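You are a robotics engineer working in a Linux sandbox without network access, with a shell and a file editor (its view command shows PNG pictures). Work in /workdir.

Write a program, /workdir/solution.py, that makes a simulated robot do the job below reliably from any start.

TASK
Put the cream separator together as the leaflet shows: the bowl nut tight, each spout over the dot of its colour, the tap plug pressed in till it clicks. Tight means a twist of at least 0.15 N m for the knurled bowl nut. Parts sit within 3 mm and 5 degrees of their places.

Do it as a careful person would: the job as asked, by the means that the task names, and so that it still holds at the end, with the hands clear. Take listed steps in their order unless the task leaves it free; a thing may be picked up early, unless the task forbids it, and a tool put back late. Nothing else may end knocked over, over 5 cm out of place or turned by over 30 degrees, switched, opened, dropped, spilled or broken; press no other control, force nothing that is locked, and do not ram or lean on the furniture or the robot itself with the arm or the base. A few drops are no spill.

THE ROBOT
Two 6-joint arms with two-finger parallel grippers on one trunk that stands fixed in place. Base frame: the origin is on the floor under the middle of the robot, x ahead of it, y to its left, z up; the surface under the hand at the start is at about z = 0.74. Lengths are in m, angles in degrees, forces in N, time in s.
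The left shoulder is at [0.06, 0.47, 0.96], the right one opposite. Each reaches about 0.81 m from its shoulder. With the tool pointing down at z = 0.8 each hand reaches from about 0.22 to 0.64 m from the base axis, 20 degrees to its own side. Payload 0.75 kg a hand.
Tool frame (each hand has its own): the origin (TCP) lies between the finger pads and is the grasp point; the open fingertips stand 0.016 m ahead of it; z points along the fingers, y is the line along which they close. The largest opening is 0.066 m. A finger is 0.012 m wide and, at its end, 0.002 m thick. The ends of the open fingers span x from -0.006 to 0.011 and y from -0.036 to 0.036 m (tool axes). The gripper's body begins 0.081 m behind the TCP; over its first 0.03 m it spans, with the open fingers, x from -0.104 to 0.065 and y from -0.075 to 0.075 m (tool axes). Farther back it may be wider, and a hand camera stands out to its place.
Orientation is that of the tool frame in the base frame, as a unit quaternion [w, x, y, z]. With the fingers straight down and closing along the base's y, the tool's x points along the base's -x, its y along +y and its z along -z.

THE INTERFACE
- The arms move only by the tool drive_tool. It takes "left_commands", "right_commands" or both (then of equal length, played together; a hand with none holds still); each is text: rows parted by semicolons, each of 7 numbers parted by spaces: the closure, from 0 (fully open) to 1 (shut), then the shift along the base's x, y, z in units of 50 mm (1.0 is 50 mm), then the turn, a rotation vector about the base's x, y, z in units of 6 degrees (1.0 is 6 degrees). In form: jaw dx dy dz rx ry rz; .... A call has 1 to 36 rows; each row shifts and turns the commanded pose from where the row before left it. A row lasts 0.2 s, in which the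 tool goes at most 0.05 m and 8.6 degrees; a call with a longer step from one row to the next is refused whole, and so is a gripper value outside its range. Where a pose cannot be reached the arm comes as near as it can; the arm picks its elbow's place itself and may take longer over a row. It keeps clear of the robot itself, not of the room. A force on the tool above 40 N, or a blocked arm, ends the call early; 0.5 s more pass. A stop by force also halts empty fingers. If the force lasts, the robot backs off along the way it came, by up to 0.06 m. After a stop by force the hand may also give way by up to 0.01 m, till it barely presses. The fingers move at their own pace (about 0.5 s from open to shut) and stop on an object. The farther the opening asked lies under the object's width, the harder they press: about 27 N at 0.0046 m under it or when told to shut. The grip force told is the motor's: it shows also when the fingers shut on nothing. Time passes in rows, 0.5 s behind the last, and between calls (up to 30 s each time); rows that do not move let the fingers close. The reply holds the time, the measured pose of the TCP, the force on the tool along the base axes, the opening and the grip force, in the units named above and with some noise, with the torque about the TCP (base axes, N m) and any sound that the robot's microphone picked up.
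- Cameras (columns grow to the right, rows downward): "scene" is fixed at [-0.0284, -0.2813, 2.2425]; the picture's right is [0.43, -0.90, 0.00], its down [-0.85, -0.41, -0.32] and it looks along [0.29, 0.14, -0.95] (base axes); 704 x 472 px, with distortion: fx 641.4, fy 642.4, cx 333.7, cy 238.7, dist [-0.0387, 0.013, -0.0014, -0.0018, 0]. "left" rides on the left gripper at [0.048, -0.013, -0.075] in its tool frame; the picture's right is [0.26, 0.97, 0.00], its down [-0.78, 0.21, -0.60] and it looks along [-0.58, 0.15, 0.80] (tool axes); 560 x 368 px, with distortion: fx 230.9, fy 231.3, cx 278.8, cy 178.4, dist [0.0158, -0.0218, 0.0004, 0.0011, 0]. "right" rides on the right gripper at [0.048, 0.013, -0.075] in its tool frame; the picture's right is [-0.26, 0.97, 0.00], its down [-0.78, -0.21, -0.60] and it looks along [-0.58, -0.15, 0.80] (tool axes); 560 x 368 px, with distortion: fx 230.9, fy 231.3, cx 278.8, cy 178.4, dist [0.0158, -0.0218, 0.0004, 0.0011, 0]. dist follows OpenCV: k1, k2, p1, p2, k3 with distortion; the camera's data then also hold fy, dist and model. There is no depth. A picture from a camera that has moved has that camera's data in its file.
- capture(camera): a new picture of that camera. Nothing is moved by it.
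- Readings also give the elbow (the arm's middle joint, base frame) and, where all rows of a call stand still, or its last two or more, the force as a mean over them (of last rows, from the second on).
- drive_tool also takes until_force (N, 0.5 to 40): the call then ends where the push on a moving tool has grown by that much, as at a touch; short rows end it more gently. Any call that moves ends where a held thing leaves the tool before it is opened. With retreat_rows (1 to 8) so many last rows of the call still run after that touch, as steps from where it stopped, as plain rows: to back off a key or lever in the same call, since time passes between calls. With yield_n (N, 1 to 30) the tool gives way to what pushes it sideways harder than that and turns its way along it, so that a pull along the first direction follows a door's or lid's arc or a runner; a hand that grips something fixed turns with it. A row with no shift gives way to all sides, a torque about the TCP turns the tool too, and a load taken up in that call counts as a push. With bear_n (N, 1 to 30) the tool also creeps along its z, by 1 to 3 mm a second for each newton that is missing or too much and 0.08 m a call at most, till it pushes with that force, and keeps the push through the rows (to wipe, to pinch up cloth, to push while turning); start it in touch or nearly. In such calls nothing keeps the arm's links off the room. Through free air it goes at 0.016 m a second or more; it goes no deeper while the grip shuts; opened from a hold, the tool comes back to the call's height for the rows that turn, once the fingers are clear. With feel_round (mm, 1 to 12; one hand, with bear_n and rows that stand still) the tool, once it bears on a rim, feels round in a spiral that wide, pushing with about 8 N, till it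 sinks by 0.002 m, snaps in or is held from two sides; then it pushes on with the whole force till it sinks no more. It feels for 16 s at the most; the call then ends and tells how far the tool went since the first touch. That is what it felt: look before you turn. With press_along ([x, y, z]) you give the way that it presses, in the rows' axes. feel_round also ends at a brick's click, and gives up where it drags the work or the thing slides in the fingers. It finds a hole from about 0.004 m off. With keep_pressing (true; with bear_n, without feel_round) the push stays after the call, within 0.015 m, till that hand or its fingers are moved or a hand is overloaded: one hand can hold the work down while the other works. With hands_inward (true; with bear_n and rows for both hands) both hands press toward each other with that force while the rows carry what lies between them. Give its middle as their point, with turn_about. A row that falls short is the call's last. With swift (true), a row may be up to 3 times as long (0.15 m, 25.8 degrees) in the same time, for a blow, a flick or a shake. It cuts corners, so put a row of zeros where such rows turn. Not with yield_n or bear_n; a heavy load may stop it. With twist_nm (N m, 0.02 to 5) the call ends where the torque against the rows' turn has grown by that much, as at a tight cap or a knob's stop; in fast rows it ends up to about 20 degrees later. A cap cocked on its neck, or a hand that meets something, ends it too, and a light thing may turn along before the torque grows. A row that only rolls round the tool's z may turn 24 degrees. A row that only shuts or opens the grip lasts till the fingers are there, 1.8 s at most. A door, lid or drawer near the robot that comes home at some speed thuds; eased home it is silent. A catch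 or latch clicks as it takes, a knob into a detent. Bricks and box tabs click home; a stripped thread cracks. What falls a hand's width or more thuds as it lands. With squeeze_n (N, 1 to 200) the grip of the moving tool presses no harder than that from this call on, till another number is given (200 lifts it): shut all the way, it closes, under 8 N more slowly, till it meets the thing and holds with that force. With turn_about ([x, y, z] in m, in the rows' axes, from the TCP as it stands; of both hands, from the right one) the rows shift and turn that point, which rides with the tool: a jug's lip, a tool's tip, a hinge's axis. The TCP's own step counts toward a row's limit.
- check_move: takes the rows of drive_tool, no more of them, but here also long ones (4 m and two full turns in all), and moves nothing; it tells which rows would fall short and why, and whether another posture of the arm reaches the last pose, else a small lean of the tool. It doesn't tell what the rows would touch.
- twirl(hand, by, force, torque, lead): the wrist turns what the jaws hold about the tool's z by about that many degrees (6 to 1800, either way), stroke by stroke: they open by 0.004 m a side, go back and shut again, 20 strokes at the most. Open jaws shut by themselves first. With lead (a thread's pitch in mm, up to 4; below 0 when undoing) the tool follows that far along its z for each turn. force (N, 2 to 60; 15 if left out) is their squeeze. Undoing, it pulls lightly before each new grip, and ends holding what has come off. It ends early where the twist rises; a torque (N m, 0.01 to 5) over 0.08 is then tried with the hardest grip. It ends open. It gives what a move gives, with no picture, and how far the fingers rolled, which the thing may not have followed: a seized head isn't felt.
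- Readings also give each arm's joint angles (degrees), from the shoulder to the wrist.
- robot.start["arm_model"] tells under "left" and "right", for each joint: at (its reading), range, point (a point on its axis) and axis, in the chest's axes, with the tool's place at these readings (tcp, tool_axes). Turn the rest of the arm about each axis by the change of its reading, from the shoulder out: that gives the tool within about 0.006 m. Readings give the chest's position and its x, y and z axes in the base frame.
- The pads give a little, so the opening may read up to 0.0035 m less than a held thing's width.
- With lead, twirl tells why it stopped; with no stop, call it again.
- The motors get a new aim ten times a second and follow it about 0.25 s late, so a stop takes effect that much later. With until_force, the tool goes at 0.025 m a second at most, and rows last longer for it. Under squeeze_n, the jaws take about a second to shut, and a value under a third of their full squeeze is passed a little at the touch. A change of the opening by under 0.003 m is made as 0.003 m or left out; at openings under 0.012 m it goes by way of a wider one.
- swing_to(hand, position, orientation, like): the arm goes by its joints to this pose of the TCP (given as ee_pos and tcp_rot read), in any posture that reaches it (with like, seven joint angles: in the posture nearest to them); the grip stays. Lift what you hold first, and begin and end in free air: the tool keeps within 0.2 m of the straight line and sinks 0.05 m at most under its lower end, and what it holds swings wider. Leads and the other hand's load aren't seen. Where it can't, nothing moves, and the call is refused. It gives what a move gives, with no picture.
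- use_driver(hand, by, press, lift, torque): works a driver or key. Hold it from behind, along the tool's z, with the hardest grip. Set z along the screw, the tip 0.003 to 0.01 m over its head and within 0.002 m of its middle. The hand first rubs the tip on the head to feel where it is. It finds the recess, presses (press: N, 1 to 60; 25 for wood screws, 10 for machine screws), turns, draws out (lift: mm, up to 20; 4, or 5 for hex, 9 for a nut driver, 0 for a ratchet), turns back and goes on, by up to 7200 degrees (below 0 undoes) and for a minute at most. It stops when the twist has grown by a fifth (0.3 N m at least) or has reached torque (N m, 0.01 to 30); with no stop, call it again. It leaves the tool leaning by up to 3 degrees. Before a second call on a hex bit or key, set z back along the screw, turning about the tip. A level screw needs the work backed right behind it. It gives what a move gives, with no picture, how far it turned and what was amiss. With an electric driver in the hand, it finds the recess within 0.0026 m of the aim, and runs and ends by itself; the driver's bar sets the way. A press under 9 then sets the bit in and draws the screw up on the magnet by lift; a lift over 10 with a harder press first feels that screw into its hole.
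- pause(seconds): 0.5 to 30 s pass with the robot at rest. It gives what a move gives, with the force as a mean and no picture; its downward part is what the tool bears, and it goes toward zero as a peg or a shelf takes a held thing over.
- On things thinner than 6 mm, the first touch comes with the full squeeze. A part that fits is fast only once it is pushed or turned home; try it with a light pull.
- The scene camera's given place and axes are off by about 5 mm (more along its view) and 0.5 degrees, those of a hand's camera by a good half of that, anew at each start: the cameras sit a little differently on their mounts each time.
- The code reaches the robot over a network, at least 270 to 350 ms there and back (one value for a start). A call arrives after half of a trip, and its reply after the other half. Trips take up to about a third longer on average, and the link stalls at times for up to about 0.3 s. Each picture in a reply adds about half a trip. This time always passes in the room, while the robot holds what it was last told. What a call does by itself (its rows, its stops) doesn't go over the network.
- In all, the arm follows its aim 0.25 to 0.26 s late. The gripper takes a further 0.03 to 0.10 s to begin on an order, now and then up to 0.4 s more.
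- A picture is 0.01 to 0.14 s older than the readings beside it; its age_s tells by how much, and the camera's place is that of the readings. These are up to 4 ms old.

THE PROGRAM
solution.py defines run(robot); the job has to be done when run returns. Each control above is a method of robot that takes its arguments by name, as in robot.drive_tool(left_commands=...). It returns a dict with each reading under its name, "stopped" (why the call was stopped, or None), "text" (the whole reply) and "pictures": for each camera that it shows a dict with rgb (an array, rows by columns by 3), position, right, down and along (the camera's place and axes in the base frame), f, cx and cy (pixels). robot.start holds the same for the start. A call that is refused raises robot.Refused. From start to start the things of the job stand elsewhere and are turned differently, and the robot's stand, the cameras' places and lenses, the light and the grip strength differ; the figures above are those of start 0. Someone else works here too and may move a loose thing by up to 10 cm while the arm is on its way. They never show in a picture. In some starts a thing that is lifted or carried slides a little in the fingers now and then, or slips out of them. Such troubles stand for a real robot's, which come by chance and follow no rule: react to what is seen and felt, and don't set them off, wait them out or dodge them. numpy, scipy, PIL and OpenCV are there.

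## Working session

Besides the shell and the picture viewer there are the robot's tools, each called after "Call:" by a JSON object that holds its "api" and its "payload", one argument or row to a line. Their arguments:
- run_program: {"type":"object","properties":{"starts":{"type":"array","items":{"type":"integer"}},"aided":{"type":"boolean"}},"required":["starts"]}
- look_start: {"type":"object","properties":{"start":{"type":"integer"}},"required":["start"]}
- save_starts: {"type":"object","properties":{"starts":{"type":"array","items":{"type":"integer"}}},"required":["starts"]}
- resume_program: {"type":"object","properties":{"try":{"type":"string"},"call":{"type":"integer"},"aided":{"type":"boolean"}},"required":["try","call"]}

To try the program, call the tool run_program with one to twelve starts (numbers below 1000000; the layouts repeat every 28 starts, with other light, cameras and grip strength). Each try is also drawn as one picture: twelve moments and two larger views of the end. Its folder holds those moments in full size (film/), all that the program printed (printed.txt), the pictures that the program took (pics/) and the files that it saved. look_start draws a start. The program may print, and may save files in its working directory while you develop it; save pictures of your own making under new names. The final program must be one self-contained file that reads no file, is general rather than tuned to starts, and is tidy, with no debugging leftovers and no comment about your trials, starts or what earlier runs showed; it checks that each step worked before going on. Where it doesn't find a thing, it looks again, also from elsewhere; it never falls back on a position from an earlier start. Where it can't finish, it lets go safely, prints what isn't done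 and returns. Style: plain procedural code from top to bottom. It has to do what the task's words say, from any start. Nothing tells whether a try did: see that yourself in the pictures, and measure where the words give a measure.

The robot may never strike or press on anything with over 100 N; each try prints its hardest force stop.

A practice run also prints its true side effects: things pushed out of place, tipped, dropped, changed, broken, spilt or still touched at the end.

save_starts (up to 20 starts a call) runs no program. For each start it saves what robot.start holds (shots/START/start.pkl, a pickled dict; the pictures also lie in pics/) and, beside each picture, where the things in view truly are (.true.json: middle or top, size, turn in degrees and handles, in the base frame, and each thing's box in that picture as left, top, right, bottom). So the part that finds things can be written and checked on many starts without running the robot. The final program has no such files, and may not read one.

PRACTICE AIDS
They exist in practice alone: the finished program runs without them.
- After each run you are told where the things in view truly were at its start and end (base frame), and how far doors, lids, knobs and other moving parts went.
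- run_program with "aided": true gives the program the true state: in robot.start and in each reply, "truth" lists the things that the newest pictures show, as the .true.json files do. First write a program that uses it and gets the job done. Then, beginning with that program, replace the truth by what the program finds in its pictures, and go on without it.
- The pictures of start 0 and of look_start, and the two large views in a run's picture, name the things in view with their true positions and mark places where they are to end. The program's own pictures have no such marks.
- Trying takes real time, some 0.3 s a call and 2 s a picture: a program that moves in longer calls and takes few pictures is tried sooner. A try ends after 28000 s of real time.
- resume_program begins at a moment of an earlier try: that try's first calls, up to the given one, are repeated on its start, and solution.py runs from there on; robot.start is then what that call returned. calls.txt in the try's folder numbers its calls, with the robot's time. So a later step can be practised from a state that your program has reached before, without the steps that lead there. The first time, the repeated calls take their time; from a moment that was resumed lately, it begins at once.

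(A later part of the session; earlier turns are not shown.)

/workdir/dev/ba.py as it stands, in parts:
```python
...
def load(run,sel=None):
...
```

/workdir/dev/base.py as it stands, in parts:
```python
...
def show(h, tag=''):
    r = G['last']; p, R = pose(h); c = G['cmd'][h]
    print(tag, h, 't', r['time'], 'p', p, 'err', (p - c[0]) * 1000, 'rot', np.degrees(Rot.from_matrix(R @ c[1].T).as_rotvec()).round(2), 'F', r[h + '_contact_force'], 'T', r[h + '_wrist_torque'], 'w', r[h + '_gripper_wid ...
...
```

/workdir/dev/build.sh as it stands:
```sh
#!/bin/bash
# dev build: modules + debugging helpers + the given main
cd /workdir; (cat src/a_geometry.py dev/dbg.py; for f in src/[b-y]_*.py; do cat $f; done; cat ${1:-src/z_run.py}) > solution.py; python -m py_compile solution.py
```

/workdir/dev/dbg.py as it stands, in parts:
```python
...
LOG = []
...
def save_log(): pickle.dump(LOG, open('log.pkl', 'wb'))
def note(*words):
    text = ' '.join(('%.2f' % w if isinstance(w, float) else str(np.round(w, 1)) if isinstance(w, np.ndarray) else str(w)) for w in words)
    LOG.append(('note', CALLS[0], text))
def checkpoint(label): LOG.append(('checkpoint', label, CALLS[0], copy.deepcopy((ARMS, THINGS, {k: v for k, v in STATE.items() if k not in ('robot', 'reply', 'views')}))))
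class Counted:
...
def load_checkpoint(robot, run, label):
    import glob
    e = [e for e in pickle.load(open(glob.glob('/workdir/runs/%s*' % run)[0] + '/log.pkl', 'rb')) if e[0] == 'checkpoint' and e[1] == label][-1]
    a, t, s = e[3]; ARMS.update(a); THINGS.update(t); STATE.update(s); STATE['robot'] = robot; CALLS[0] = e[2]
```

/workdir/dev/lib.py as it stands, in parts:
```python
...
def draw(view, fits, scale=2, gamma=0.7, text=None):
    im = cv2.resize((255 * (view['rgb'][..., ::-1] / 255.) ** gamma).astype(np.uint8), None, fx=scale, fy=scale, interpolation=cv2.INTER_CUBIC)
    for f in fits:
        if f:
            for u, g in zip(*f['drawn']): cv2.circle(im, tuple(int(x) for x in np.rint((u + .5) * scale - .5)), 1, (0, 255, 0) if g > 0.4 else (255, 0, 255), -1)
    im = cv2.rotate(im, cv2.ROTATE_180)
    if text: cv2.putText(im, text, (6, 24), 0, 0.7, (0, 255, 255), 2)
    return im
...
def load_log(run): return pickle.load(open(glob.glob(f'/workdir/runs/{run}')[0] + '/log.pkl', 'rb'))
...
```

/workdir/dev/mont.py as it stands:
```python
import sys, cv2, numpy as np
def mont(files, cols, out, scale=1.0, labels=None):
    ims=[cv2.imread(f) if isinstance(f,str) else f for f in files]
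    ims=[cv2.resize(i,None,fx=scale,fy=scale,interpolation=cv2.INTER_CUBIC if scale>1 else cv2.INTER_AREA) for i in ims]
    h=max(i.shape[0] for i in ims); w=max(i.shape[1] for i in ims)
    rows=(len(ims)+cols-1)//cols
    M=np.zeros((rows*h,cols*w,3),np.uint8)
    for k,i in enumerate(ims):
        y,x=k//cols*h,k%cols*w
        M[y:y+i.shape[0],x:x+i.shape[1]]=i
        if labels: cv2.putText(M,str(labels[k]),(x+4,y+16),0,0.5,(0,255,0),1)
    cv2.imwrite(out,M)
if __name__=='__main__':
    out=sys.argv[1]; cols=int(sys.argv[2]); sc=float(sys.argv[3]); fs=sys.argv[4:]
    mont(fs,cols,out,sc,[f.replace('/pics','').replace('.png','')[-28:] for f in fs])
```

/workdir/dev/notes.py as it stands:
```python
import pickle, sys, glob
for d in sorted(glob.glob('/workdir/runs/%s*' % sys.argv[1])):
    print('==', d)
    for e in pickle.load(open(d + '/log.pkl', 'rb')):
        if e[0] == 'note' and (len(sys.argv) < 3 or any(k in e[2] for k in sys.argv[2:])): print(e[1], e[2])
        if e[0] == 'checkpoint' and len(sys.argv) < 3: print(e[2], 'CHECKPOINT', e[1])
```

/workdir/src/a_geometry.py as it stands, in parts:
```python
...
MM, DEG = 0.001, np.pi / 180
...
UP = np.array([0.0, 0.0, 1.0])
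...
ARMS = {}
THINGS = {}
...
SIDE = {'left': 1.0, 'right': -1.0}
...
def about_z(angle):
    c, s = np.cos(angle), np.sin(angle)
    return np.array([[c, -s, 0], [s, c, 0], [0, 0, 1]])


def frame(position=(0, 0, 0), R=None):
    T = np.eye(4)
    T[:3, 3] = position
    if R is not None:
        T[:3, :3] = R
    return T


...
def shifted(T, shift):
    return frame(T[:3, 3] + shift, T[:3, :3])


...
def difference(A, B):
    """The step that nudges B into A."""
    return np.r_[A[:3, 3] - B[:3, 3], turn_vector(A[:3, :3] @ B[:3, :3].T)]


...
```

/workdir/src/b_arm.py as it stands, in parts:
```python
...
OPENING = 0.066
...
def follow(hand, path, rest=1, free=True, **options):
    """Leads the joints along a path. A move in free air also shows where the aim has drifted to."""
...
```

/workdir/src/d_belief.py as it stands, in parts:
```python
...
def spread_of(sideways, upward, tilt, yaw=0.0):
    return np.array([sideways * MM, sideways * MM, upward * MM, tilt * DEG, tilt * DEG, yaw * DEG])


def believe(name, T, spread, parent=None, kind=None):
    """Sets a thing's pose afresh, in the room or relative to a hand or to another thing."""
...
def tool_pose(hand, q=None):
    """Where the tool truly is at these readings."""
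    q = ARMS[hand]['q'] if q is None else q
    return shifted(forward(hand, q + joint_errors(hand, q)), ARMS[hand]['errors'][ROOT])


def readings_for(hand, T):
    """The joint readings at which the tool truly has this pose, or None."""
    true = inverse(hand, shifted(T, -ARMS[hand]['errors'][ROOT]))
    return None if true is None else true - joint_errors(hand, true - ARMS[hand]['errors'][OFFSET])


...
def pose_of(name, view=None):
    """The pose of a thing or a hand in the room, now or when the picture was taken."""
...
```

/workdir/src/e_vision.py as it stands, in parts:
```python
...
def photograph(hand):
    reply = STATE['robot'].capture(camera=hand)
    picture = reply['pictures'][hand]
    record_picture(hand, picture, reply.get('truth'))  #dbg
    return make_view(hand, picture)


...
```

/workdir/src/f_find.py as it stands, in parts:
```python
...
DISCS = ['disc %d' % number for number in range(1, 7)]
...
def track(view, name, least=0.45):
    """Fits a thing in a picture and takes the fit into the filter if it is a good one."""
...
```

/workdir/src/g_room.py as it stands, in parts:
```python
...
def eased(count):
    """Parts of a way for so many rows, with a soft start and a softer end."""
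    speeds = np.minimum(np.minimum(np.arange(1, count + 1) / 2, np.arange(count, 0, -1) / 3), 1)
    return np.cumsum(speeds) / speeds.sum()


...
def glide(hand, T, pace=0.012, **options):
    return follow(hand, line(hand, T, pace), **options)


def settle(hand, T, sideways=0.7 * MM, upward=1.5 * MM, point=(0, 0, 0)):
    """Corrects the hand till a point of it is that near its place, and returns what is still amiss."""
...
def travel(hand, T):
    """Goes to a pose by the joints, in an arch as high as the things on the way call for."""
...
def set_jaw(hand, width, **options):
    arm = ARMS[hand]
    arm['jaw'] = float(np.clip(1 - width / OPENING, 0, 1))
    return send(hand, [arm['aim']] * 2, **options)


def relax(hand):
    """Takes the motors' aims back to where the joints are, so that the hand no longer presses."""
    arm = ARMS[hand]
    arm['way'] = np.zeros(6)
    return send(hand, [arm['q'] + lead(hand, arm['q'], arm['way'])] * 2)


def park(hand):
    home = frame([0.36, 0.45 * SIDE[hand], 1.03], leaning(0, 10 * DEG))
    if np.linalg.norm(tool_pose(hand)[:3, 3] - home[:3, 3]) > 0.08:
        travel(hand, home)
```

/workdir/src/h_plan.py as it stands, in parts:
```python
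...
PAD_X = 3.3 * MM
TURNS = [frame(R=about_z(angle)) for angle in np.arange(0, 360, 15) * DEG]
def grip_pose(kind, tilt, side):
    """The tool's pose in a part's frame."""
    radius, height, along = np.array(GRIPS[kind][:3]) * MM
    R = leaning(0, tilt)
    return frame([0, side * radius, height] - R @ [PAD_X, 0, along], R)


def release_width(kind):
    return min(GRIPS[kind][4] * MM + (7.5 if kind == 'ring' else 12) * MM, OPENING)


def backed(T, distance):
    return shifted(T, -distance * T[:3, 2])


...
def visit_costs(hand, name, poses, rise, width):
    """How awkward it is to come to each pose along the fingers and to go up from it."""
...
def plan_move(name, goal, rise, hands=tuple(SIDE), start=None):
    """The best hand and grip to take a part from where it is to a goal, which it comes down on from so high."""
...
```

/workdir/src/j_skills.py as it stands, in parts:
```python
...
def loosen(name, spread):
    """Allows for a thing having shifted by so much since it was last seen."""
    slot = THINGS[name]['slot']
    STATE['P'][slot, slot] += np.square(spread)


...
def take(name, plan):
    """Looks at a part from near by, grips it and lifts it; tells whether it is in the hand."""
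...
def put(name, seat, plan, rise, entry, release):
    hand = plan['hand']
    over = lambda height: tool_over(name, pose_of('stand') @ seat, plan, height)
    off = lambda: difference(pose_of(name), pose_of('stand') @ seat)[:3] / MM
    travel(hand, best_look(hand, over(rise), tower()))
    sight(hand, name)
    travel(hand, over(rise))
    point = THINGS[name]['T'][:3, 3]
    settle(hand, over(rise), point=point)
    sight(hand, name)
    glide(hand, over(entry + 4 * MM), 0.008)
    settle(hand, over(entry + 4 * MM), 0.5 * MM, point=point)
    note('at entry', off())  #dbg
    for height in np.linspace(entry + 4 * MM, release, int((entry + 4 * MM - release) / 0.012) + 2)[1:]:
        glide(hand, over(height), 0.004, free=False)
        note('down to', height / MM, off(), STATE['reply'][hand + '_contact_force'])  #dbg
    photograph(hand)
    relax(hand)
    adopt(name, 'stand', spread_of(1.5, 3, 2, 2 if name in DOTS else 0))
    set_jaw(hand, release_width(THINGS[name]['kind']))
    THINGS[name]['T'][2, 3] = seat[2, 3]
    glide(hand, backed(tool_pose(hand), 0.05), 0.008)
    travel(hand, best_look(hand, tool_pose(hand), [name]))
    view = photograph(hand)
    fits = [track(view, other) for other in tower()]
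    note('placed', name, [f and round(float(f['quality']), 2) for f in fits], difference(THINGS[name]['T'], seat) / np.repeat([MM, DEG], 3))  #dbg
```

Call:
{"api": "run_program", "payload": {
  "starts": [2],
  "aided": true
}}

```text
start 2: the program ran to its end; ended at 116 s after 54 calls; force stops 0; side effects: none; picture: runs/009_start2/film.png
truly, at the start (base frame, m): bowl base middle [0.6, 0.119, 0.783], turned -73.0 degrees; sealing ring middle [0.286, 0.348, 0.76], turned -83.0 degrees; cone disc middle [0.298, 0.259, 0.772], turned -83.0 degrees; cone disc middle [0.309, 0.17, 0.772], turned -83.0 degrees; cone disc middle [0.32, 0.08, 0.772], turned -83.0 degrees; cone disc middle [0.376, 0.359, 0.772], turned -83.0 degrees; cone disc middle [0.387, 0.27, 0.772], turned -83.0 degrees; cone disc middle [0.398, 0.181, 0.772], turned -83.0 degrees; brass top disc middle [0.41, 0.092, 0.777], turned -83.0 degrees; bowl hood middle [0.553, 0.427, 0.773], turned -7.0 degrees; skim milk spout middle [0.353, -0.213, 0.769], turned -18.0 degrees; cream spout middle [0.289, -0.394, 0.761], turned -91.0 degrees; float chamber middle [0.692, -0.189, 0.763], turned 146.0 degrees; milk float middle [0.407, 0.471, 0.753], turned -121.0 degrees; milk tank middle [0.557, -0.503, 0.78], turned 143.0 degrees; knurled bowl nut middle [0.582, 0.221, 0.746], turned 167.0 degrees
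truly, at the end (base frame, m): bowl base middle [0.455, -0.051, 0.871], turned -117.0 degrees; sealing ring middle [0.286, 0.348, 0.76], turned -83.0 degrees; cone disc middle [0.298, 0.259, 0.772], turned -83.0 degrees; cone disc middle [0.309, 0.17, 0.772], turned -83.0 degrees; cone disc middle [0.32, 0.08, 0.772], turned -83.0 degrees; cone disc middle [0.376, 0.359, 0.772], turned -83.0 degrees; cone disc middle [0.387, 0.27, 0.772], turned -83.0 degrees; cone disc middle [0.398, 0.181, 0.772], turned -83.0 degrees; brass top disc middle [0.41, 0.092, 0.777], turned -83.0 degrees; bowl hood middle [0.553, 0.427, 0.773], turned -7.0 degrees; skim milk spout middle [0.353, -0.213, 0.769], turned -18.0 degrees; cream spout middle [0.289, -0.394, 0.761], turned -91.0 degrees; float chamber middle [0.692, -0.189, 0.763], turned 146.0 degrees; milk float middle [0.407, 0.471, 0.753], turned -121.0 degrees; milk tank middle [0.557, -0.503, 0.78], turned 143.0 degrees; knurled bowl nut middle [0.582, 0.221, 0.746], turned 167.0 degrees
```

```bash
cd /workdir; python dev/notes.py 009; tail -3 runs/009_start2/calls.txt; cat > dev/show.py <<'E'
# usage: show.py RUN first last [cols scale]   pictures by index, with the belief before each one drawn in
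exec(open('/workdir/dev/lib.py').read())
L=load_log(sys.argv[1]+'*'); idx=[i for i,e in enumerate(L) if e[0]=='picture']
sel=eval('list(range(len(idx)))[%s]'%sys.argv[2]) if ':' in sys.argv[2] else [int(a) for a in sys.argv[2].split(',')]
cols=int(sys.argv[3]) if len(sys.argv)>3 else 3; scale=float(sys.argv[4]) if len(sys.argv)>4 else 1
ims=[]
for k in sel:
    e=L[idx[k]]; fits=[]
    for f in L[idx[k]+1:(idx+[len(L)])[k+1 if k>=0 else len(idx)+k+1]]:
        if f[0]=='fit' and f[2] and k>=0 and len(fits)<14: fits.append(f[2])
    ims.append(draw({'rgb':e[2]['rgb']},[] if 'raw' in sys.argv else fits,scale,0.6,f'{k} c{e[5]} {e[1][0]}'))
mont(ims,cols,'/workdir/tmp/m.png')
print(len(idx),'pictures')
E
python dev/show.py 009 12: 3 1
```

```text
== /workdir/runs/009_start2
25 find stand True [451. -46. 740.]
25 find blue spout True [ 322.3 -198.5  740. ]
25 find yellow spout True [ 291.  -357.4  740. ]
25 find ring True [281.2 351.4 758.1]
25 find top disc True [407.7  94.2 758.5]
25 find disc 1 True [318.5  84.  758.7]
25 find disc 2 True [293.8 262.2 758.8]
25 find disc 3 True [384.4 273.7 759. ]
25 find disc 4 True [372.  363.8 758.9]
25 find disc 5 True [307.  172.1 758.7]
25 find disc 6 True [397.5 184.1 758.9]
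25 find tank True [ 560.2 -498.2  740. ]
25 find chamber True [ 693.  -183.1  740. ]
25 find hood True [549.5 433.  740.1]
25 find base True [599.9 124.1 740. ]
25 find float True [402.3 475.6 740.1]
25 find nut True [581.8 226.4 740. ]
25 find holder True [310.4 -48.1 740. ]
25 find plug True [ 565.1 -261.3  746.4]
25 CHECKPOINT survey
25 plan base ('left', np.int64(30), np.float64(0.0))
28 take look base 0.67 [-1.9  0.5  0.5]
32 closed [-0.5  0.3 -0.7] after [-2.   1.4 -1.1] width 15.00 31.00
33 lifted width 15.00 None
33 CHECKPOINT held base
35 sight base 0.69 moved [-1.1 -0.4 -0.1  0.2 -0.6 -0. ] tower [0.55] [-0.7  2.  -1.2]
41 sight base 0.71 moved [ 0.  -0.  -0.   0.1  0.   0.1] tower [None] [-0.  0.  0.]
45 at entry [-0.3 -0.3 28.1]
46 down to 17.67 [-0.8  0.3 16.4] [2.3, -2.7, 3.3]
47 down to 7.33 [-1.1  1.2  8.3] [-2.4, 4.5, 2.7]
48 down to -3.00 [-0.3  0.2  1.4] [-3.2, 3.7, 4.6]
54 placed base [0.67, 0.73] [ -0.3  -0.2   0.5  -0.4  -0.4 -45.2]
54 CHECKPOINT base
52 113.8 s drive_tool
53 115.5 s drive_tool
54 115.8 s capture
17 pictures
```

View /workdir/tmp/m.png

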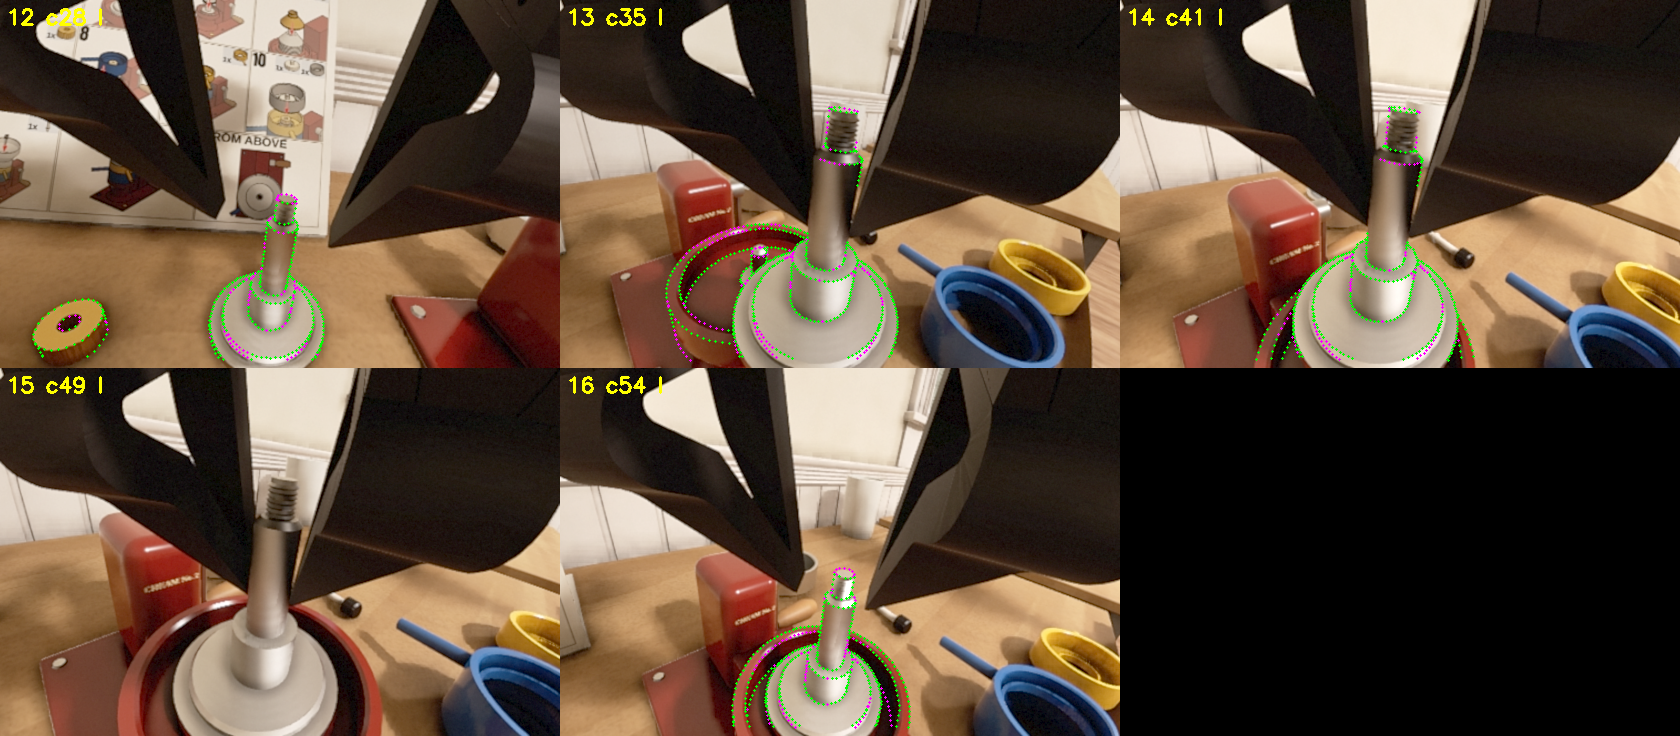

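```bash
cd /workdir && cat > dev/x3.py <<'E'


STEPS = [('ring', 92.9, 94, 10, 6)] + [(d, 97 + 3 * i, 90 - 3 * i, 54 - 3 * i, 12) for i, d in enumerate(DISCS)] + [('top disc', 115, 72, 26, 10), ('hood', 95, 92, 30, -3)]
def run(robot):
    robot = Counted(robot)
    try:
        load_checkpoint(robot, '009', 'base')
        for name, z, rise, entry, release in STEPS:
            seat = frame([0, 0, z * MM])
            plan = plan_move(name, pose_of('stand') @ shifted(seat, max(release, 0) * MM * UP), (rise - max(release, 0)) * MM)
            note('plan', name, plan and (plan['hand'], int(plan['tilt']), float(round(plan['cost'], 1))))
            park('left' if plan['hand'] == 'right' else 'right')
            if not take(name, plan): break
            checkpoint('held ' + name)
            put(name, seat, plan, rise * MM, entry * MM, release * MM)
            checkpoint(name)
    finally:
        save_log()
E
sed -i "s/, difference(THINGS\[name\]\['T'\], seat) \/ np.repeat(\[MM, DEG\], 3))  #dbg/, (THINGS[name]['T'][:3, 3] - seat[:3, 3]) \/ MM, 'tilt', np.arccos(THINGS[name]['T'][2, 2]) \/ DEG)  #dbg/" src/j_skills.py; dev/build.sh dev/x3.py
```

```text
(no output)
```

Call:
{"api": "resume_program", "payload": {
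  "try": "009_start2",
  "call": 54,
  "aided": true
}}

```text
start 2: the program ran to its end; ended at 632 s after 259 calls; force stops 0; side effects: none; picture: runs/010_start2/film.png
truly, at the start (base frame, m): bowl base middle [0.6, 0.119, 0.783], turned -73.0 degrees; sealing ring middle [0.286, 0.348, 0.76], turned -83.0 degrees; cone disc middle [0.298, 0.259, 0.772], turned -83.0 degrees; cone disc middle [0.309, 0.17, 0.772], turned -83.0 degrees; cone disc middle [0.32, 0.08, 0.772], turned -83.0 degrees; cone disc middle [0.376, 0.359, 0.772], turned -83.0 degrees; cone disc middle [0.387, 0.27, 0.772], turned -83.0 degrees; cone disc middle [0.398, 0.181, 0.772], turned -83.0 degrees; brass top disc middle [0.41, 0.092, 0.777], turned -83.0 degrees; bowl hood middle [0.553, 0.427, 0.773], turned -7.0 degrees; skim milk spout middle [0.353, -0.213, 0.769], turned -18.0 degrees; cream spout middle [0.289, -0.394, 0.761], turned -91.0 degrees; float chamber middle [0.692, -0.189, 0.763], turned 146.0 degrees; milk float middle [0.407, 0.471, 0.753], turned -121.0 degrees; milk tank middle [0.557, -0.503, 0.78], turned 143.0 degrees; knurled bowl nut middle [0.582, 0.221, 0.746], turned 167.0 degrees
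truly, at the end (base frame, m): bowl base middle [0.455, -0.05, 0.871], turned -114.0 degrees; sealing ring middle [0.455, -0.05, 0.835], turned -17.0 degrees; bowl hood middle [0.455, -0.051, 0.871], turned -112.0 degrees; skim milk spout middle [0.353, -0.213, 0.769], turned -18.0 degrees; cream spout middle [0.289, -0.394, 0.761], turned -91.0 degrees; float chamber middle [0.692, -0.189, 0.763], turned 146.0 degrees; milk float middle [0.407, 0.471, 0.753], turned -121.0 degrees; milk tank middle [0.557, -0.503, 0.78], turned 143.0 degrees; knurled bowl nut middle [0.582, 0.221, 0.746], turned 167.0 degrees; tap plug middle [0.521, -0.257, 0.75], turned -72.0 degrees; separator crank middle [0.58, -0.112, 0.792], turned to 0.0 degrees (shut 0.0, open 360.0); draining board middle [0.349, 0.22, 0.763], turned -83.0 degrees
truly, parts that move: separator crank turns from 0 (shut) to 360 (open) degrees: 0 at the start, 0 to 0 on the way, 0 at the end
```

```bash
cd /workdir; python dev/notes.py 010
```

```text
== /workdir/runs/010_start2
54 plan ring ('left', -40, 6.6)
56 take look ring 0.77 [1.3 0.8 0.5]
60 closed [ 0.1 -0.8  0.3] after [0.5 0.  0.4] width 4.60 31.00
61 lifted width 4.60 None
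61 CHECKPOINT held ring
63 sight ring 0.76 moved [-0.9  0.  -1.2  1.  -0.6  1. ] tower [0.59, 0.67] [ 1.4 -0.9 -1.1]
65 sight ring 0.70 moved [ 0.1  0.  -0.  -0.1 -0.1  0.1] tower [0.54, 0.84] [ 0.6 -0.4 -0.6]
70 at entry [-0.5  0.1 14.2]
71 down to 6.00 [-1.   1.1  4.5] [1.8, -1.8, 4.1]
77 placed ring [0.57, 0.71, 0.68] [-1.4  0.5  2.8] tilt 2.15
77 CHECKPOINT ring
77 plan disc 1 ('right', 20, 1.7)
80 take look disc 1 0.81 [-0.7 -0.6  0. ]
85 closed [ 0.2  0.9 -0.4] after [-0.4 -0.8 -0.2] width 58.10 31.20
86 lifted width 58.10 None
86 CHECKPOINT held disc 1
88 sight disc 1 0.73 moved [-0.9 -0.  -0.5 -0.3 -0.9  0.2] tower [None, 0.76, 0.77] [-1.3 -1.2 -0.2]
94 sight disc 1 0.75 moved [ 0. -0.  0. -0. -0.  0.] tower [None, 0.76, 0.81] [-0.3  0.1 -0.3]
99 at entry [ 0.3  0.5 57.7]
100 down to 46.50 [-0.7 -0.6 45.2] [1.5, 0.3, 3.5]
101 down to 35.00 [-0.2 -0.7 34.3] [0.7, -0.5, 4.3]
102 down to 23.50 [ 0.  -0.2 22.8] [1.3, 4.6, 4.3]
103 down to 12.00 [ 0.5 -1.  11.2] [0.8, 1.9, 4.2]
109 placed disc 1 [0.69, None, 0.77, 0.54] [ 2.1 -0.6 -0.7] tilt 0.16
109 CHECKPOINT disc 1
109 plan disc 2 ('left', 25, 1.7)
112 take look disc 2 0.78 [-0.4  0.6  0.1]
118 closed [ 0.4 -0.8 -0.5] after [ 0.3 -1.1  0. ] width 58.10 31.20
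119 lifted width 58.10 None
119 CHECKPOINT held disc 2
121 sight disc 2 0.63 moved [-0.4  0.3 -0.8 -0.4 -0.1  0.2] tower [0.5, 0.61, 0.81, 0.51] [-0.4 -0.  -1.1]
124 sight disc 2 0.64 moved [ 0.  -0.  -0.   0.   0.1  0. ] tower [None, None, 0.78, None] [-0.3 -0.7 -0. ]
129 at entry [ 0.8  1.  52. ]
130 down to 44.25 [-0.3 -1.4 48.3] [0.5, -2.5, 4.4]
131 down to 33.50 [ 1.  -0.7 35.9] [2.2, -4.0, 4.9]
132 down to 22.75 [-0.1 -1.  25.4] [2.7, -3.0, 4.6]
133 down to 12.00 [-0.  -1.  15.8] [-1.6, 1.9, 3.7]
139 placed disc 2 [0.67, 0.53, None, 0.81, 0.54] [ 1.4 -1.   1.4] tilt 0.71
139 CHECKPOINT disc 2
139 plan disc 3 ('left', 25, 1.5)
141 take look disc 3 0.78 [-0.4 -0.2  0.4]
145 closed [-0.2  1.1 -0.5] after [-1.1  1.6 -0.4] width 57.80 31.40
146 lifted width 57.80 None
146 CHECKPOINT held disc 3
148 sight disc 3 0.62 moved [-0.6  0.2 -1.6  2.7  0.1 -1.7] tower [0.55, 0.7, None, 0.79, 0.55] [-0.1  0.5 -0.6]
154 sight disc 3 0.64 moved [ 0.1 -0.  -0.   0.   0.1 -0.1] tower [None, None, None, 0.76, None] [-0.1  0.4  0. ]
159 at entry [ 0.  -1.3 54.1]
160 down to 42.00 [ 0.2  1.9 39.2] [-2.0, 1.3, 3.5]
161 down to 32.00 [-1.4  1.2 28.6] [-0.9, 2.1, 3.5]
162 down to 22.00 [-1.7  1.9 18.3] [-4.5, 4.5, 2.0]
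163 down to 12.00 [-1.7  1.8  7.4] [-11.2, 15.8, 1.2]
169 placed disc 3 [0.55, 0.53, None, None, 0.8, 0.59] [ 0.6 -0.8  3.2] tilt 0.77
169 CHECKPOINT disc 3
169 plan disc 4 ('left', 25, 1.7)
171 take look disc 4 0.78 [ 0.2 -1.4  0. ]
178 closed [-0.8 -0.1 -0. ] after [-1.9 -0.2  0.1] width 58.10 30.50
179 lifted width 58.10 None
179 CHECKPOINT held disc 4
181 sight disc 4 0.64 moved [-0.6  0.2 -1.   0.2  0.1 -0. ] tower [0.6, 0.59, None, None, 0.79, None] [ 0.1  0.6 -0.3]
183 sight disc 4 0.63 moved [ 0. -0.  0.  0.  0. -0.] tower [None, None, None, None, 0.79, None] [ 1.   0.3 -0. ]
187 at entry [-0.2  0.1 48.5]
188 down to 39.75 [-0.2 -0.9 41.3] [2.5, -1.8, 3.7]
189 down to 30.50 [-0.2 -0.4 32.1] [-0.7, 0.3, 3.8]
190 down to 21.25 [ 0.5 -0.8 22. ] [2.3, -2.9, 4.6]
191 down to 12.00 [-0.1 -0.7 12.4] [1.6, -2.8, 4.9]
197 placed disc 4 [0.61, 0.52, 0.58, None, None, 0.77, 0.52] [ 0.8 -1.   3.7] tilt 0.64
197 CHECKPOINT disc 4
197 plan disc 5 ('right', 35, 1.5)
200 take look disc 5 0.70 [ 0.   0.8 -0.1]
208 closed [0.4 0.  0. ] after [0.1 0.2 0.5] width 58.00 31.00
209 lifted width 58.00 None
209 CHECKPOINT held disc 5
211 sight disc 5 0.67 moved [-0.2 -0.3 -0.5 -0.3  0.4  0.3] tower [0.63, 0.53, None, 0.55, 0.55, None, 0.55] [ 1.6 -1.4 -0.6]
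215 sight disc 5 0.70 moved [-0.  -0.   0.   0.  -0.  -0.1] tower [None, None, None, None, None, 0.86, None] [-1.1  1.5  0.3]
220 at entry [-0.6 -0.4 45.6]
221 down to 34.67 [-0.5 -0.7 33.4] [1.1, 0.4, 4.6]
222 down to 23.33 [ 0.2 -0.  24.9] [3.8, 2.3, 4.1]
223 down to 12.00 [ 0.3  0.3 12.3] [3.6, 2.3, 5.6]
229 placed disc 5 [0.68, None, None, 0.46, 0.63, None, 0.85, 0.55] [1.  1.7 4.4] tilt 0.46
229 CHECKPOINT disc 5
229 plan disc 6 ('left', 25, 1.7)
232 take look disc 6 0.75 [ 0.3  0.9 -0.1]
235 closed [ 0.3 -0.2 -0.8] after [-0.9  0.3 -0.9] width 58.10 31.80
236 lifted width 58.10 None
236 CHECKPOINT held disc 6
238 sight disc 6 0.67 moved [-0.6  0.2 -0.7 -0.1 -0.5  0. ] tower [0.59, 0.61, None, 0.61, 0.5, None, 0.5, None] [-0.3  1.  -0.3]
240 sight disc 6 0.68 moved [ 0. -0. -0.  0. -0. -0.] tower [None, None, None, None, None, None, 0.75, None] [-1.3 -0.6  0.6]
245 at entry [ 0.3  0.7 41.4]
246 down to 32.67 [-0.9  0.1 32.2] [2.3, -1.3, 3.7]
247 down to 22.33 [-0.8  0.6 22.4] [0.1, 0.2, 3.1]
248 down to 12.00 [-0.7  0.9 11. ] [-0.3, 1.0, 3.4]
254 placed disc 6 [0.64, 0.62, 0.56, 0.5, None, None, None, 0.74, 0.59] [ 0.9 -1.3  5.3] tilt 0.26
254 CHECKPOINT disc 6
254 plan top disc ('right', 25, 1.8)
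257 take look top disc 0.73 [-1.   1.8  0.3]
262 closed [ 0.4 -1.1  0.1] after [ 0.1 -0.8  0.1] width 58.20 31.40
263 lifted width 58.20 None
263 CHECKPOINT held top disc
265 sight top disc 0.66 moved [ 0.4 -0.1 -1.7 -0.2 -1.4 -0. ] tower [0.49, None, None, 0.67, 0.46, 0.79, None, 0.84, None] [ 0.8 -0.7 -1. ]
269 sight top disc 0.67 moved [-0.   0.  -0.  -0.1 -0.  -0.1] tower [None, None, None, None, None, None, None, 0.8, None] [-0.4 -0.   1.2]
274 at entry [ 0.1  1.6 32.4]
275 down to 20.00 [ 0.6 -0.1 25.3] [0.7, 1.5, 4.5]
276 down to 10.00 [ 1.3  0.3 14.6] [4.7, 2.2, 5.0]
282 placed top disc [0.67, 0.47, 0.74, None, 0.49, None, 0.76, None, 0.56, None] [0.1 1.3 5.4] tilt 0.67
282 CHECKPOINT top disc
282 plan hood ('left', 30, 0.4)
285 take look hood 0.86 [ 0.3 -0.6 -0. ]
289 closed [ 0.4 -0.7  0.6] after [-0.9 -1.   0. ] width 31.40 31.60
290 lifted width 31.40 None
290 CHECKPOINT held hood
292 sight hood 0.86 moved [-0.9  0.9 -0.4 -0.7 -0.3  0.5] tower [None, None, 0.73, None, None, None, None, None, None, None] [-3.4  0.4 -0.1]
298 sight hood 0.86 moved [ 0.  0.  0. -0.  0.  0.] tower [None, None, None, None, None, None, None, None, None, None] [-0. -0.  0.]
303 at entry [ 0.5  1.1 31.9]
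304 down to 24.75 [ 0.6  0.7 27.4] [1.9, -1.6, 4.3]
305 down to 15.50 [ 0.1  0.6 16.4] [1.4, -1.9, 3.5]
306 down to 6.25 [-0.4  0.7  8.4] [2.1, -1.1, 4.4]
307 down to -3.00 [ 0.8 -1.1  2.7] [2.0, -4.0, 7.4]
313 placed hood [None, None, None, None, None, None, None, None, None, 0.79, None] [ 1.1 -0.7  2.9] tilt 0.04
313 CHECKPOINT hood
```

```bash
cd /workdir && python dev/show.py 010 0,1,3,4,5,6,8,9,39,41,43,44 3 1; python - <<'E'
import pickle
L=pickle.load(open('/workdir/runs/010_start2/log.pkl','rb'))
k=0
for e in L:
    if e[0]=='picture':
        th=e[4]['things'] if isinstance(e[4],dict) else e[4]
        if k%5==4: print(k,[(t['name'][:9],t['centre'][:2],t['foot_top_z'],t['tilt']) for t in th if abs(t['centre'][0]-.455)<.02 and abs(t['centre'][1]+.05)<.02])
        k+=1
seen={}
for e in L:
    if e[0]=='picture':
        for t in (e[4]['things'] if isinstance(e[4],dict) else e[4]): seen[t['name']]=t
for n in ('draining board','separator crank','tap stand','tap plug'): print(seen.get(n))
print(seen.keys())
E
```

```text
45 pictures
4 [('bowl base', [0.455, -0.05], [0.828, 0.915], 0), ('sealing r', [0.453, -0.05], [0.833, 0.842], 3)]
9 [('bowl base', [0.455, -0.05], [0.828, 0.915], 0), ('sealing r', [0.455, -0.05], [0.833, 0.838], 0), ('cone disc', [0.455, -0.05], [0.838, 0.862], 0)]
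14 [('bowl base', [0.455, -0.05], [0.828, 0.915], 0), ('sealing r', [0.455, -0.05], [0.833, 0.838], 0), ('cone disc', [0.455, -0.05], [0.842, 0.866], 0), ('cone disc', [0.455, -0.051], [0.838, 0.862], 0)]
19 [('bowl base', [0.455, -0.05], [0.828, 0.915], 0), ('sealing r', [0.455, -0.05], [0.833, 0.838], 0), ('cone disc', [0.455, -0.05], [0.842, 0.866], 0), ('cone disc', [0.455, -0.05], [0.838, 0.862], 0), ('cone disc', [0.455, -0.05], [0.846, 0.87], 0)]
24 [('bowl base', [0.455, -0.05], [0.828, 0.915], 0), ('sealing r', [0.455, -0.05], [0.833, 0.838], 0), ('cone disc', [0.455, -0.05], [0.842, 0.866], 0), ('cone disc', [0.455, -0.05], [0.838, 0.862], 0), ('cone disc', [0.455, -0.05], [0.85, 0.874], 0), ('cone disc', [0.455, -0.05], [0.846, 0.87], 0)]
29 [('bowl base', [0.455, -0.05], [0.828, 0.915], 0), ('sealing r', [0.455, -0.05], [0.833, 0.838], 0), ('cone disc', [0.455, -0.05], [0.842, 0.866], 0), ('cone disc', [0.455, -0.05], [0.854, 0.878], 0), ('cone disc', [0.455, -0.05], [0.838, 0.862], 0), ('cone disc', [0.455, -0.05], [0.85, 0.874], 0), ('cone disc', [0.456, -0.051], [0.846, 0.87], 0)]
34 [('bowl base', [0.455, -0.05], [0.828, 0.915], 0), ('sealing r', [0.455, -0.05], [0.833, 0.838], 0), ('cone disc', [0.455, -0.05], [0.842, 0.866], 0), ('cone disc', [0.455, -0.05], [0.854, 0.878], 0), ('cone disc', [0.455, -0.05], [0.838, 0.862], 0), ('cone disc', [0.455, -0.05], [0.85, 0.874], 0), ('cone disc', [0.455, -0.051], [0.846, 0.87], 0), ('cone disc', [0.455, -0.05], [0.858, 0.882], 0)]
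39 [('bowl base', [0.455, -0.05], [0.828, 0.915], 0), ('sealing r', [0.455, -0.05], [0.833, 0.838], 0), ('cone disc', [0.455, -0.05], [0.842, 0.866], 0), ('cone disc', [0.455, -0.05], [0.854, 0.878], 0), ('cone disc', [0.455, -0.05], [0.838, 0.862], 0), ('cone disc', [0.455, -0.05], [0.85, 0.874], 0), ('cone disc', [0.455, -0.051], [0.846, 0.87], 0), ('cone disc', [0.455, -0.05], [0.858, 0.882], 0), ('brass top', [0.455, -0.05], [0.862, 0.896], 0)]
44 [('bowl base', [0.455, -0.05], [0.828, 0.915], 0), ('sealing r', [0.455, -0.05], [0.833, 0.838], 0), ('cone disc', [0.455, -0.05], [0.842, 0.866], 0), ('cone disc', [0.455, -0.05], [0.853, 0.878], 0), ('cone disc', [0.455, -0.05], [0.838, 0.862], 0), ('cone disc', [0.455, -0.05], [0.85, 0.874], 0), ('cone disc', [0.455, -0.05], [0.846, 0.87], 0), ('cone disc', [0.455, -0.05], [0.857, 0.882], 0), ('brass top', [0.455, -0.05], [0.861, 0.896], 0), ('bowl hood', [0.455, -0.051], [0.838, 0.904], 0)]
None
None
None
None
dict_keys(['bowl base', 'sealing ring', 'cone disc', 'brass top disc', 'bowl hood', 'skim milk spout', 'cream spout', 'float chamber', 'milk float', 'milk tank', 'knurled bowl nut'])
```

View /workdir/tmp/m.png

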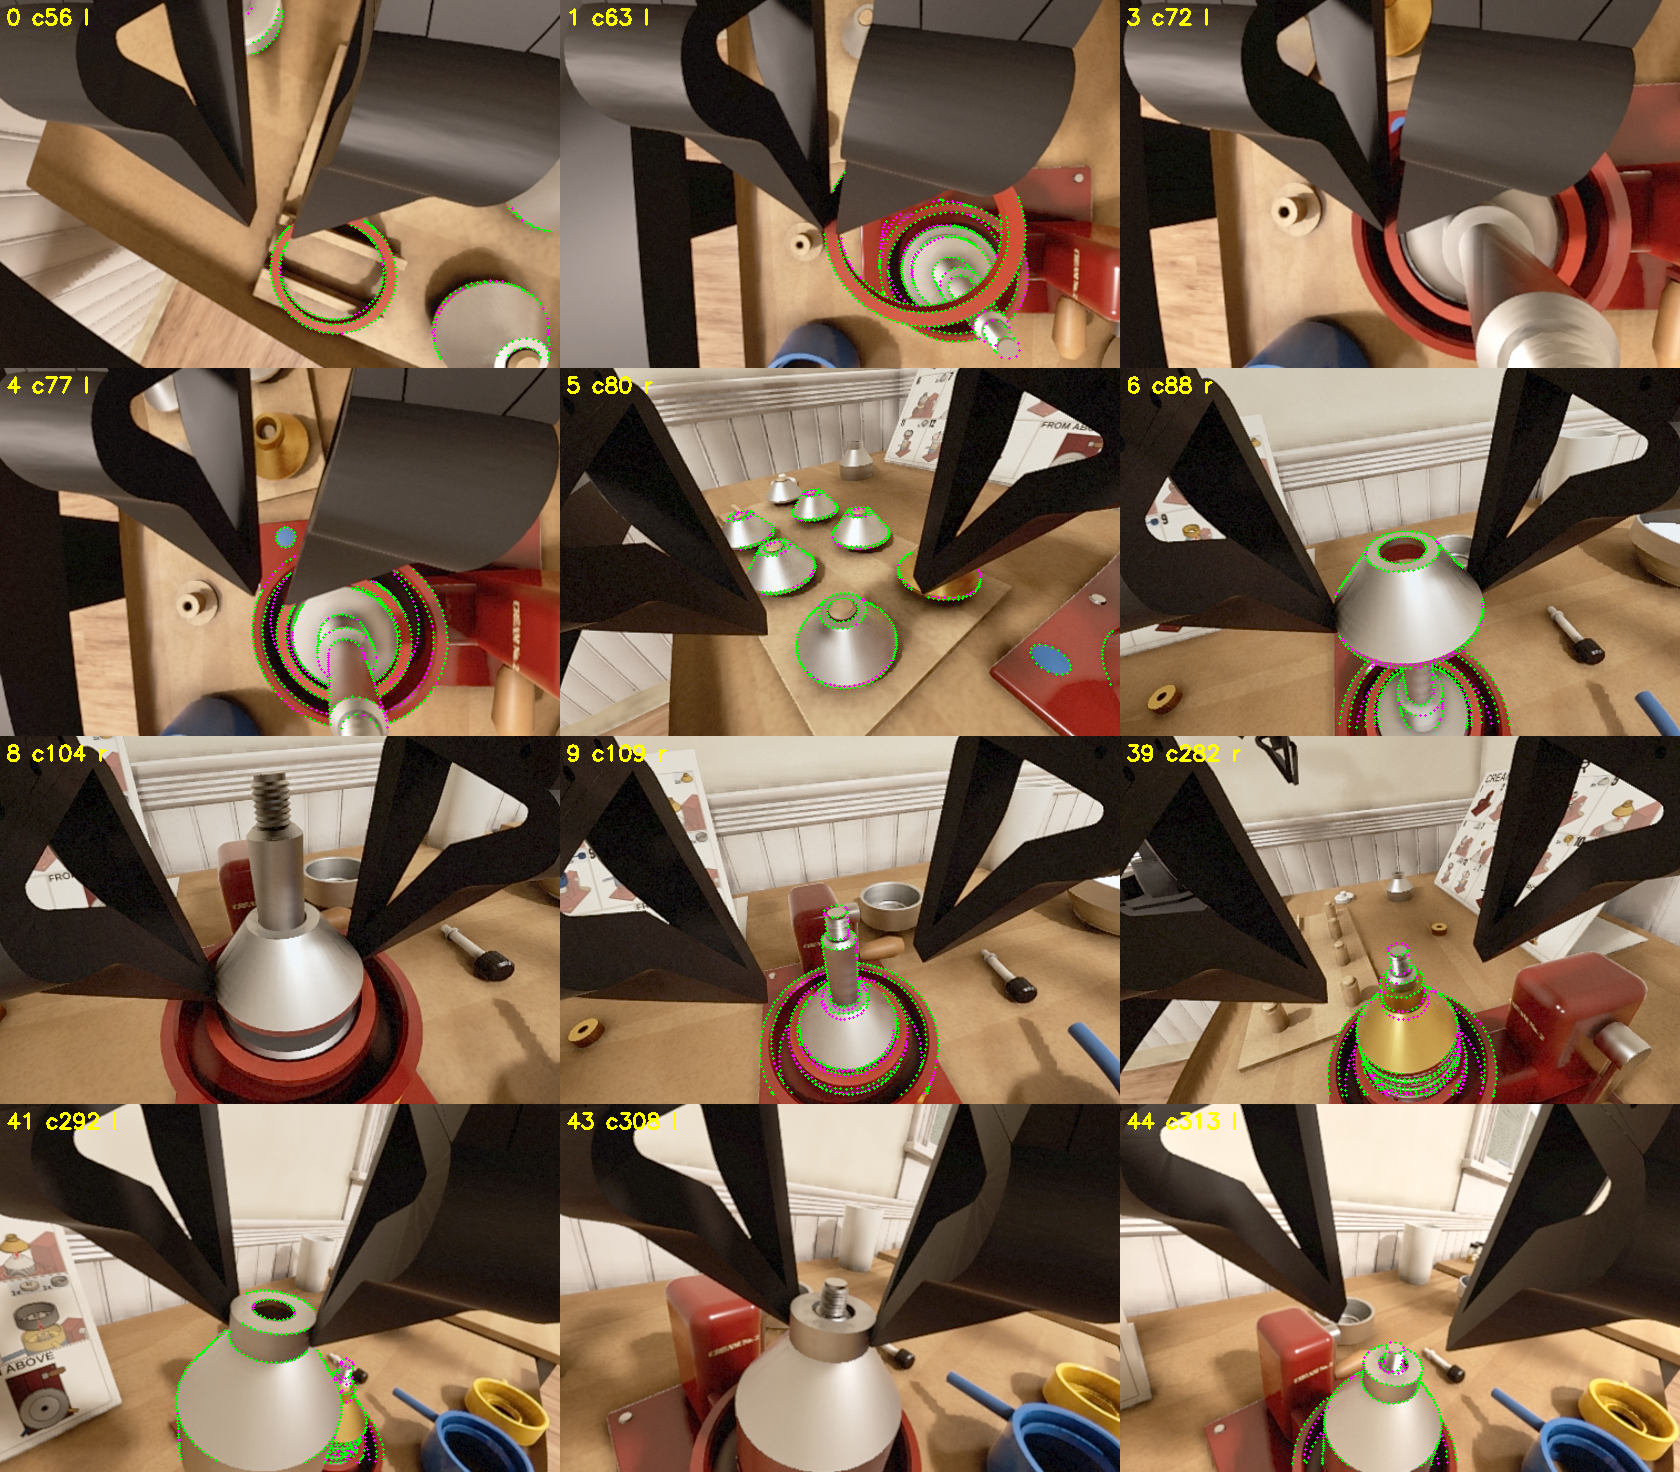

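```bash
cd /workdir && cat >> dev/dbg.py <<'E'
def truth_of(*names):
    e = [e for e in LOG if e[0] == 'picture'][-1][4] or []
    return [(t['name'][:10], t['centre'][:2], t['foot_top_z'], t['yaw'], t['tilt']) for t in (e['things'] if isinstance(e, dict) else e) if any(n in t['name'] for n in names)]
E
cat > src/k_nut.py <<'E'
# ---------------------------------------------------------------- the nut

def plan_strokes():
    """The hand and lean that can turn the nut farthest at a go, with the grip at which a stroke begins."""
    best = {'merit': -np.inf}
    for hand in SIDE:
        for tilt in np.arange(-40, 61, 5):
            grips = [way @ grip_pose('nut', tilt * DEG, 1) for way in TURNS[::-1]]
            poses = [pose_of('nut') @ grip for grip in grips]
            costs = visit_costs(hand, 'nut', poses, 0.01, release_width('nut'))
            joints = [readings_for(hand, T) for T in poses]
            for first in np.flatnonzero(costs < 4):
                last = first
                while last - first < 12 and costs[(last + 1) % 24] < 4 and np.abs(joints[(last + 1) % 24] - joints[last % 24]).max() < 35 * DEG:
                    last += 1
                merit = np.log(last - first + 0.01) - 0.3 * costs[np.arange(first, last + 1) % 24].mean() - abs(tilt - 5) / 60
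                if merit > best['merit']:
                    best = {'merit': merit, 'hand': hand, 'tilt': tilt, 'grip': grips[first], 'stroke': (last - first) * 15 * DEG}
    return best


def orbit(hand, axis, grip, start, end, sink=0.0, **options):
    """Leads a grip round an upright axis from one angle to another."""
    parts = eased(int(abs(end - start) / (7 * DEG)) + 3)
    poses = [axis @ frame(-part * sink * UP, about_z(start + part * (end - start))) @ grip for part in parts]
    return follow(hand, [readings_for(hand, T) for T in poses], **options)
E
cat > dev/x4.py <<'E'


def run(robot):
    robot = Counted(robot)
    try:
        load_checkpoint(robot, '010', 'hood')
        for name, z in [('base', 88), ('ring', 92.8), ('top disc', 122), ('hood', 97.8)] + [(d, 98 + 4 * i) for i, d in enumerate(DISCS)]:
            believe(name, frame([0, 0, z * MM]), spread_of(0.4, 0.3, 0.3), 'stand')
        name, z, rise, entry, release = 'nut', 164, 22, 11, 5
        seat = frame([0, 0, z * MM])
        plan = plan_move(name, pose_of('stand') @ shifted(seat, max(release, 0) * MM * UP), (rise - max(release, 0)) * MM)
        note('plan', name, plan and (plan['hand'], int(plan['tilt']), float(round(plan['cost'], 1))))
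        park('left' if plan['hand'] == 'right' else 'right')
        if not take(name, plan): return
        checkpoint('held ' + name)
        put(name, shifted(seat, 8 * MM * UP), plan, (rise - 8) * MM, (entry - 8) * MM, (release - 8) * MM)
        note(truth_of('nut', 'base'))
        checkpoint(name)
        believe('nut', frame([0, 0, THINGS['nut']['T'][2, 3]]), spread_of(0.5, 1, 1), 'stand')
        s = plan_strokes(); hand = s['hand']
        note('strokes', hand, s['tilt'], s['stroke'] / DEG, s['merit'])
        park('left' if hand == 'right' else 'right')
        ARMS[hand]['jaw'] = 1 - 0.045 / OPENING
        travel(hand, backed(pose_of('nut') @ s['grip'], 0.05))
        view = photograph(hand); fits = [track(view, n) for n in ('stand', 'hood', 'nut')]
        pad = np.array([PAD_X, 0, 0.011])
        glide(hand, pose_of('nut') @ s['grip'], 0.008)
        for k in range(8):
            axis = pose_of('stand') @ frame([0, 0, THINGS['nut']['T'][2, 3]])
            settle(hand, axis @ s['grip'], point=pad)
            set_jaw(hand, 0)
            for a in range(3):
                r = orbit(hand, axis, s['grip'], -a * s['stroke'] / 3, -(a + 1) * s['stroke'] / 3, free=False, rest=2)
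                note('turn', k, a, 'lag', difference(tool_pose(hand), axis @ frame(R=about_z(-(a + 1) * s['stroke'] / 3)) @ s['grip']) / np.repeat([MM, DEG], 3), 'torque', r[hand + '_wrist_torque'], 'w', ARMS[hand]['width'] / MM, r['stopped'], [w for w in r['text'].split('\n') if 'sound' in w or 'heard' in w])
            relax(hand)
            set_jaw(hand, release_width('nut'))
            orbit(hand, axis, s['grip'], -s['stroke'], 0)
            view = photograph(hand); loosen('nut', spread_of(0, 1, 0)); fits = [track(view, n) for n in ('hood', 'nut')]
            note(truth_of('nut', 'base'), THINGS['nut']['T'][:3, 3] / MM, [f and round(float(f['quality']), 2) for f in fits])
        note(r['text'])
    finally:
        save_log()
E
dev/build.sh dev/x4.py; tail -2 runs/010_start2/calls.txt
```

```text
312 631.5 s drive_tool
313 631.9 s capture
```

Call:
{"api": "resume_program", "payload": {
  "try": "010_start2",
  "call": 313,
  "aided": true
}}

```text
start 2: the program ran to its end; ended at 874 s after 106 calls; force stops 0; side effects: none; picture: runs/011_start2/film.png
truly, at the start (base frame, m): bowl base middle [0.6, 0.119, 0.783], turned -73.0 degrees; sealing ring middle [0.286, 0.348, 0.76], turned -83.0 degrees; cone disc middle [0.298, 0.259, 0.772], turned -83.0 degrees; cone disc middle [0.309, 0.17, 0.772], turned -83.0 degrees; cone disc middle [0.32, 0.08, 0.772], turned -83.0 degrees; cone disc middle [0.376, 0.359, 0.772], turned -83.0 degrees; cone disc middle [0.387, 0.27, 0.772], turned -83.0 degrees; cone disc middle [0.398, 0.181, 0.772], turned -83.0 degrees; brass top disc middle [0.41, 0.092, 0.777], turned -83.0 degrees; bowl hood middle [0.553, 0.427, 0.773], turned -7.0 degrees; skim milk spout middle [0.353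, -0.213, 0.769], turned -18.0 degrees; cream spout middle [0.289, -0.394, 0.761], turned -91.0 degrees; float chamber middle [0.692, -0.189, 0.763], turned 146.0 degrees; milk float middle [0.407, 0.471, 0.753], turned -121.0 degrees; milk tank middle [0.557, -0.503, 0.78], turned 143.0 degrees; knurled bowl nut middle [0.582, 0.221, 0.746], turned 167.0 degrees
truly, at the end (base frame, m): bowl base middle [0.455, -0.05, 0.871], turned -97.0 degrees; sealing ring middle [0.455, -0.05, 0.835], turned -3.0 degrees; bowl hood middle [0.455, -0.051, 0.871], turned -99.0 degrees; skim milk spout middle [0.353, -0.213, 0.769], turned -18.0 degrees; cream spout middle [0.289, -0.394, 0.761], turned -91.0 degrees; float chamber middle [0.692, -0.189, 0.763], turned 146.0 degrees; milk float middle [0.407, 0.471, 0.753], turned -121.0 degrees; milk tank middle [0.557, -0.503, 0.78], turned 143.0 degrees; knurled bowl nut middle [0.455, -0.05, 0.916], turned -34.0 degrees; tap plug middle [0.521, -0.257, 0.75], turned -72.0 degrees; separator crank middle [0.58, -0.112, 0.792], turned to 0.0 degrees (shut 0.0, open 360.0); tap stand middle [0.31, -0.05, 0.75], turned -90.0 degrees; draining board middle [0.349, 0.22, 0.763], turned -83.0 degrees
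truly, parts that move: separator crank turns from 0 (shut) to 360 (open) degrees: 0 at the start, 0 to 0 on the way, 0 at the end
```

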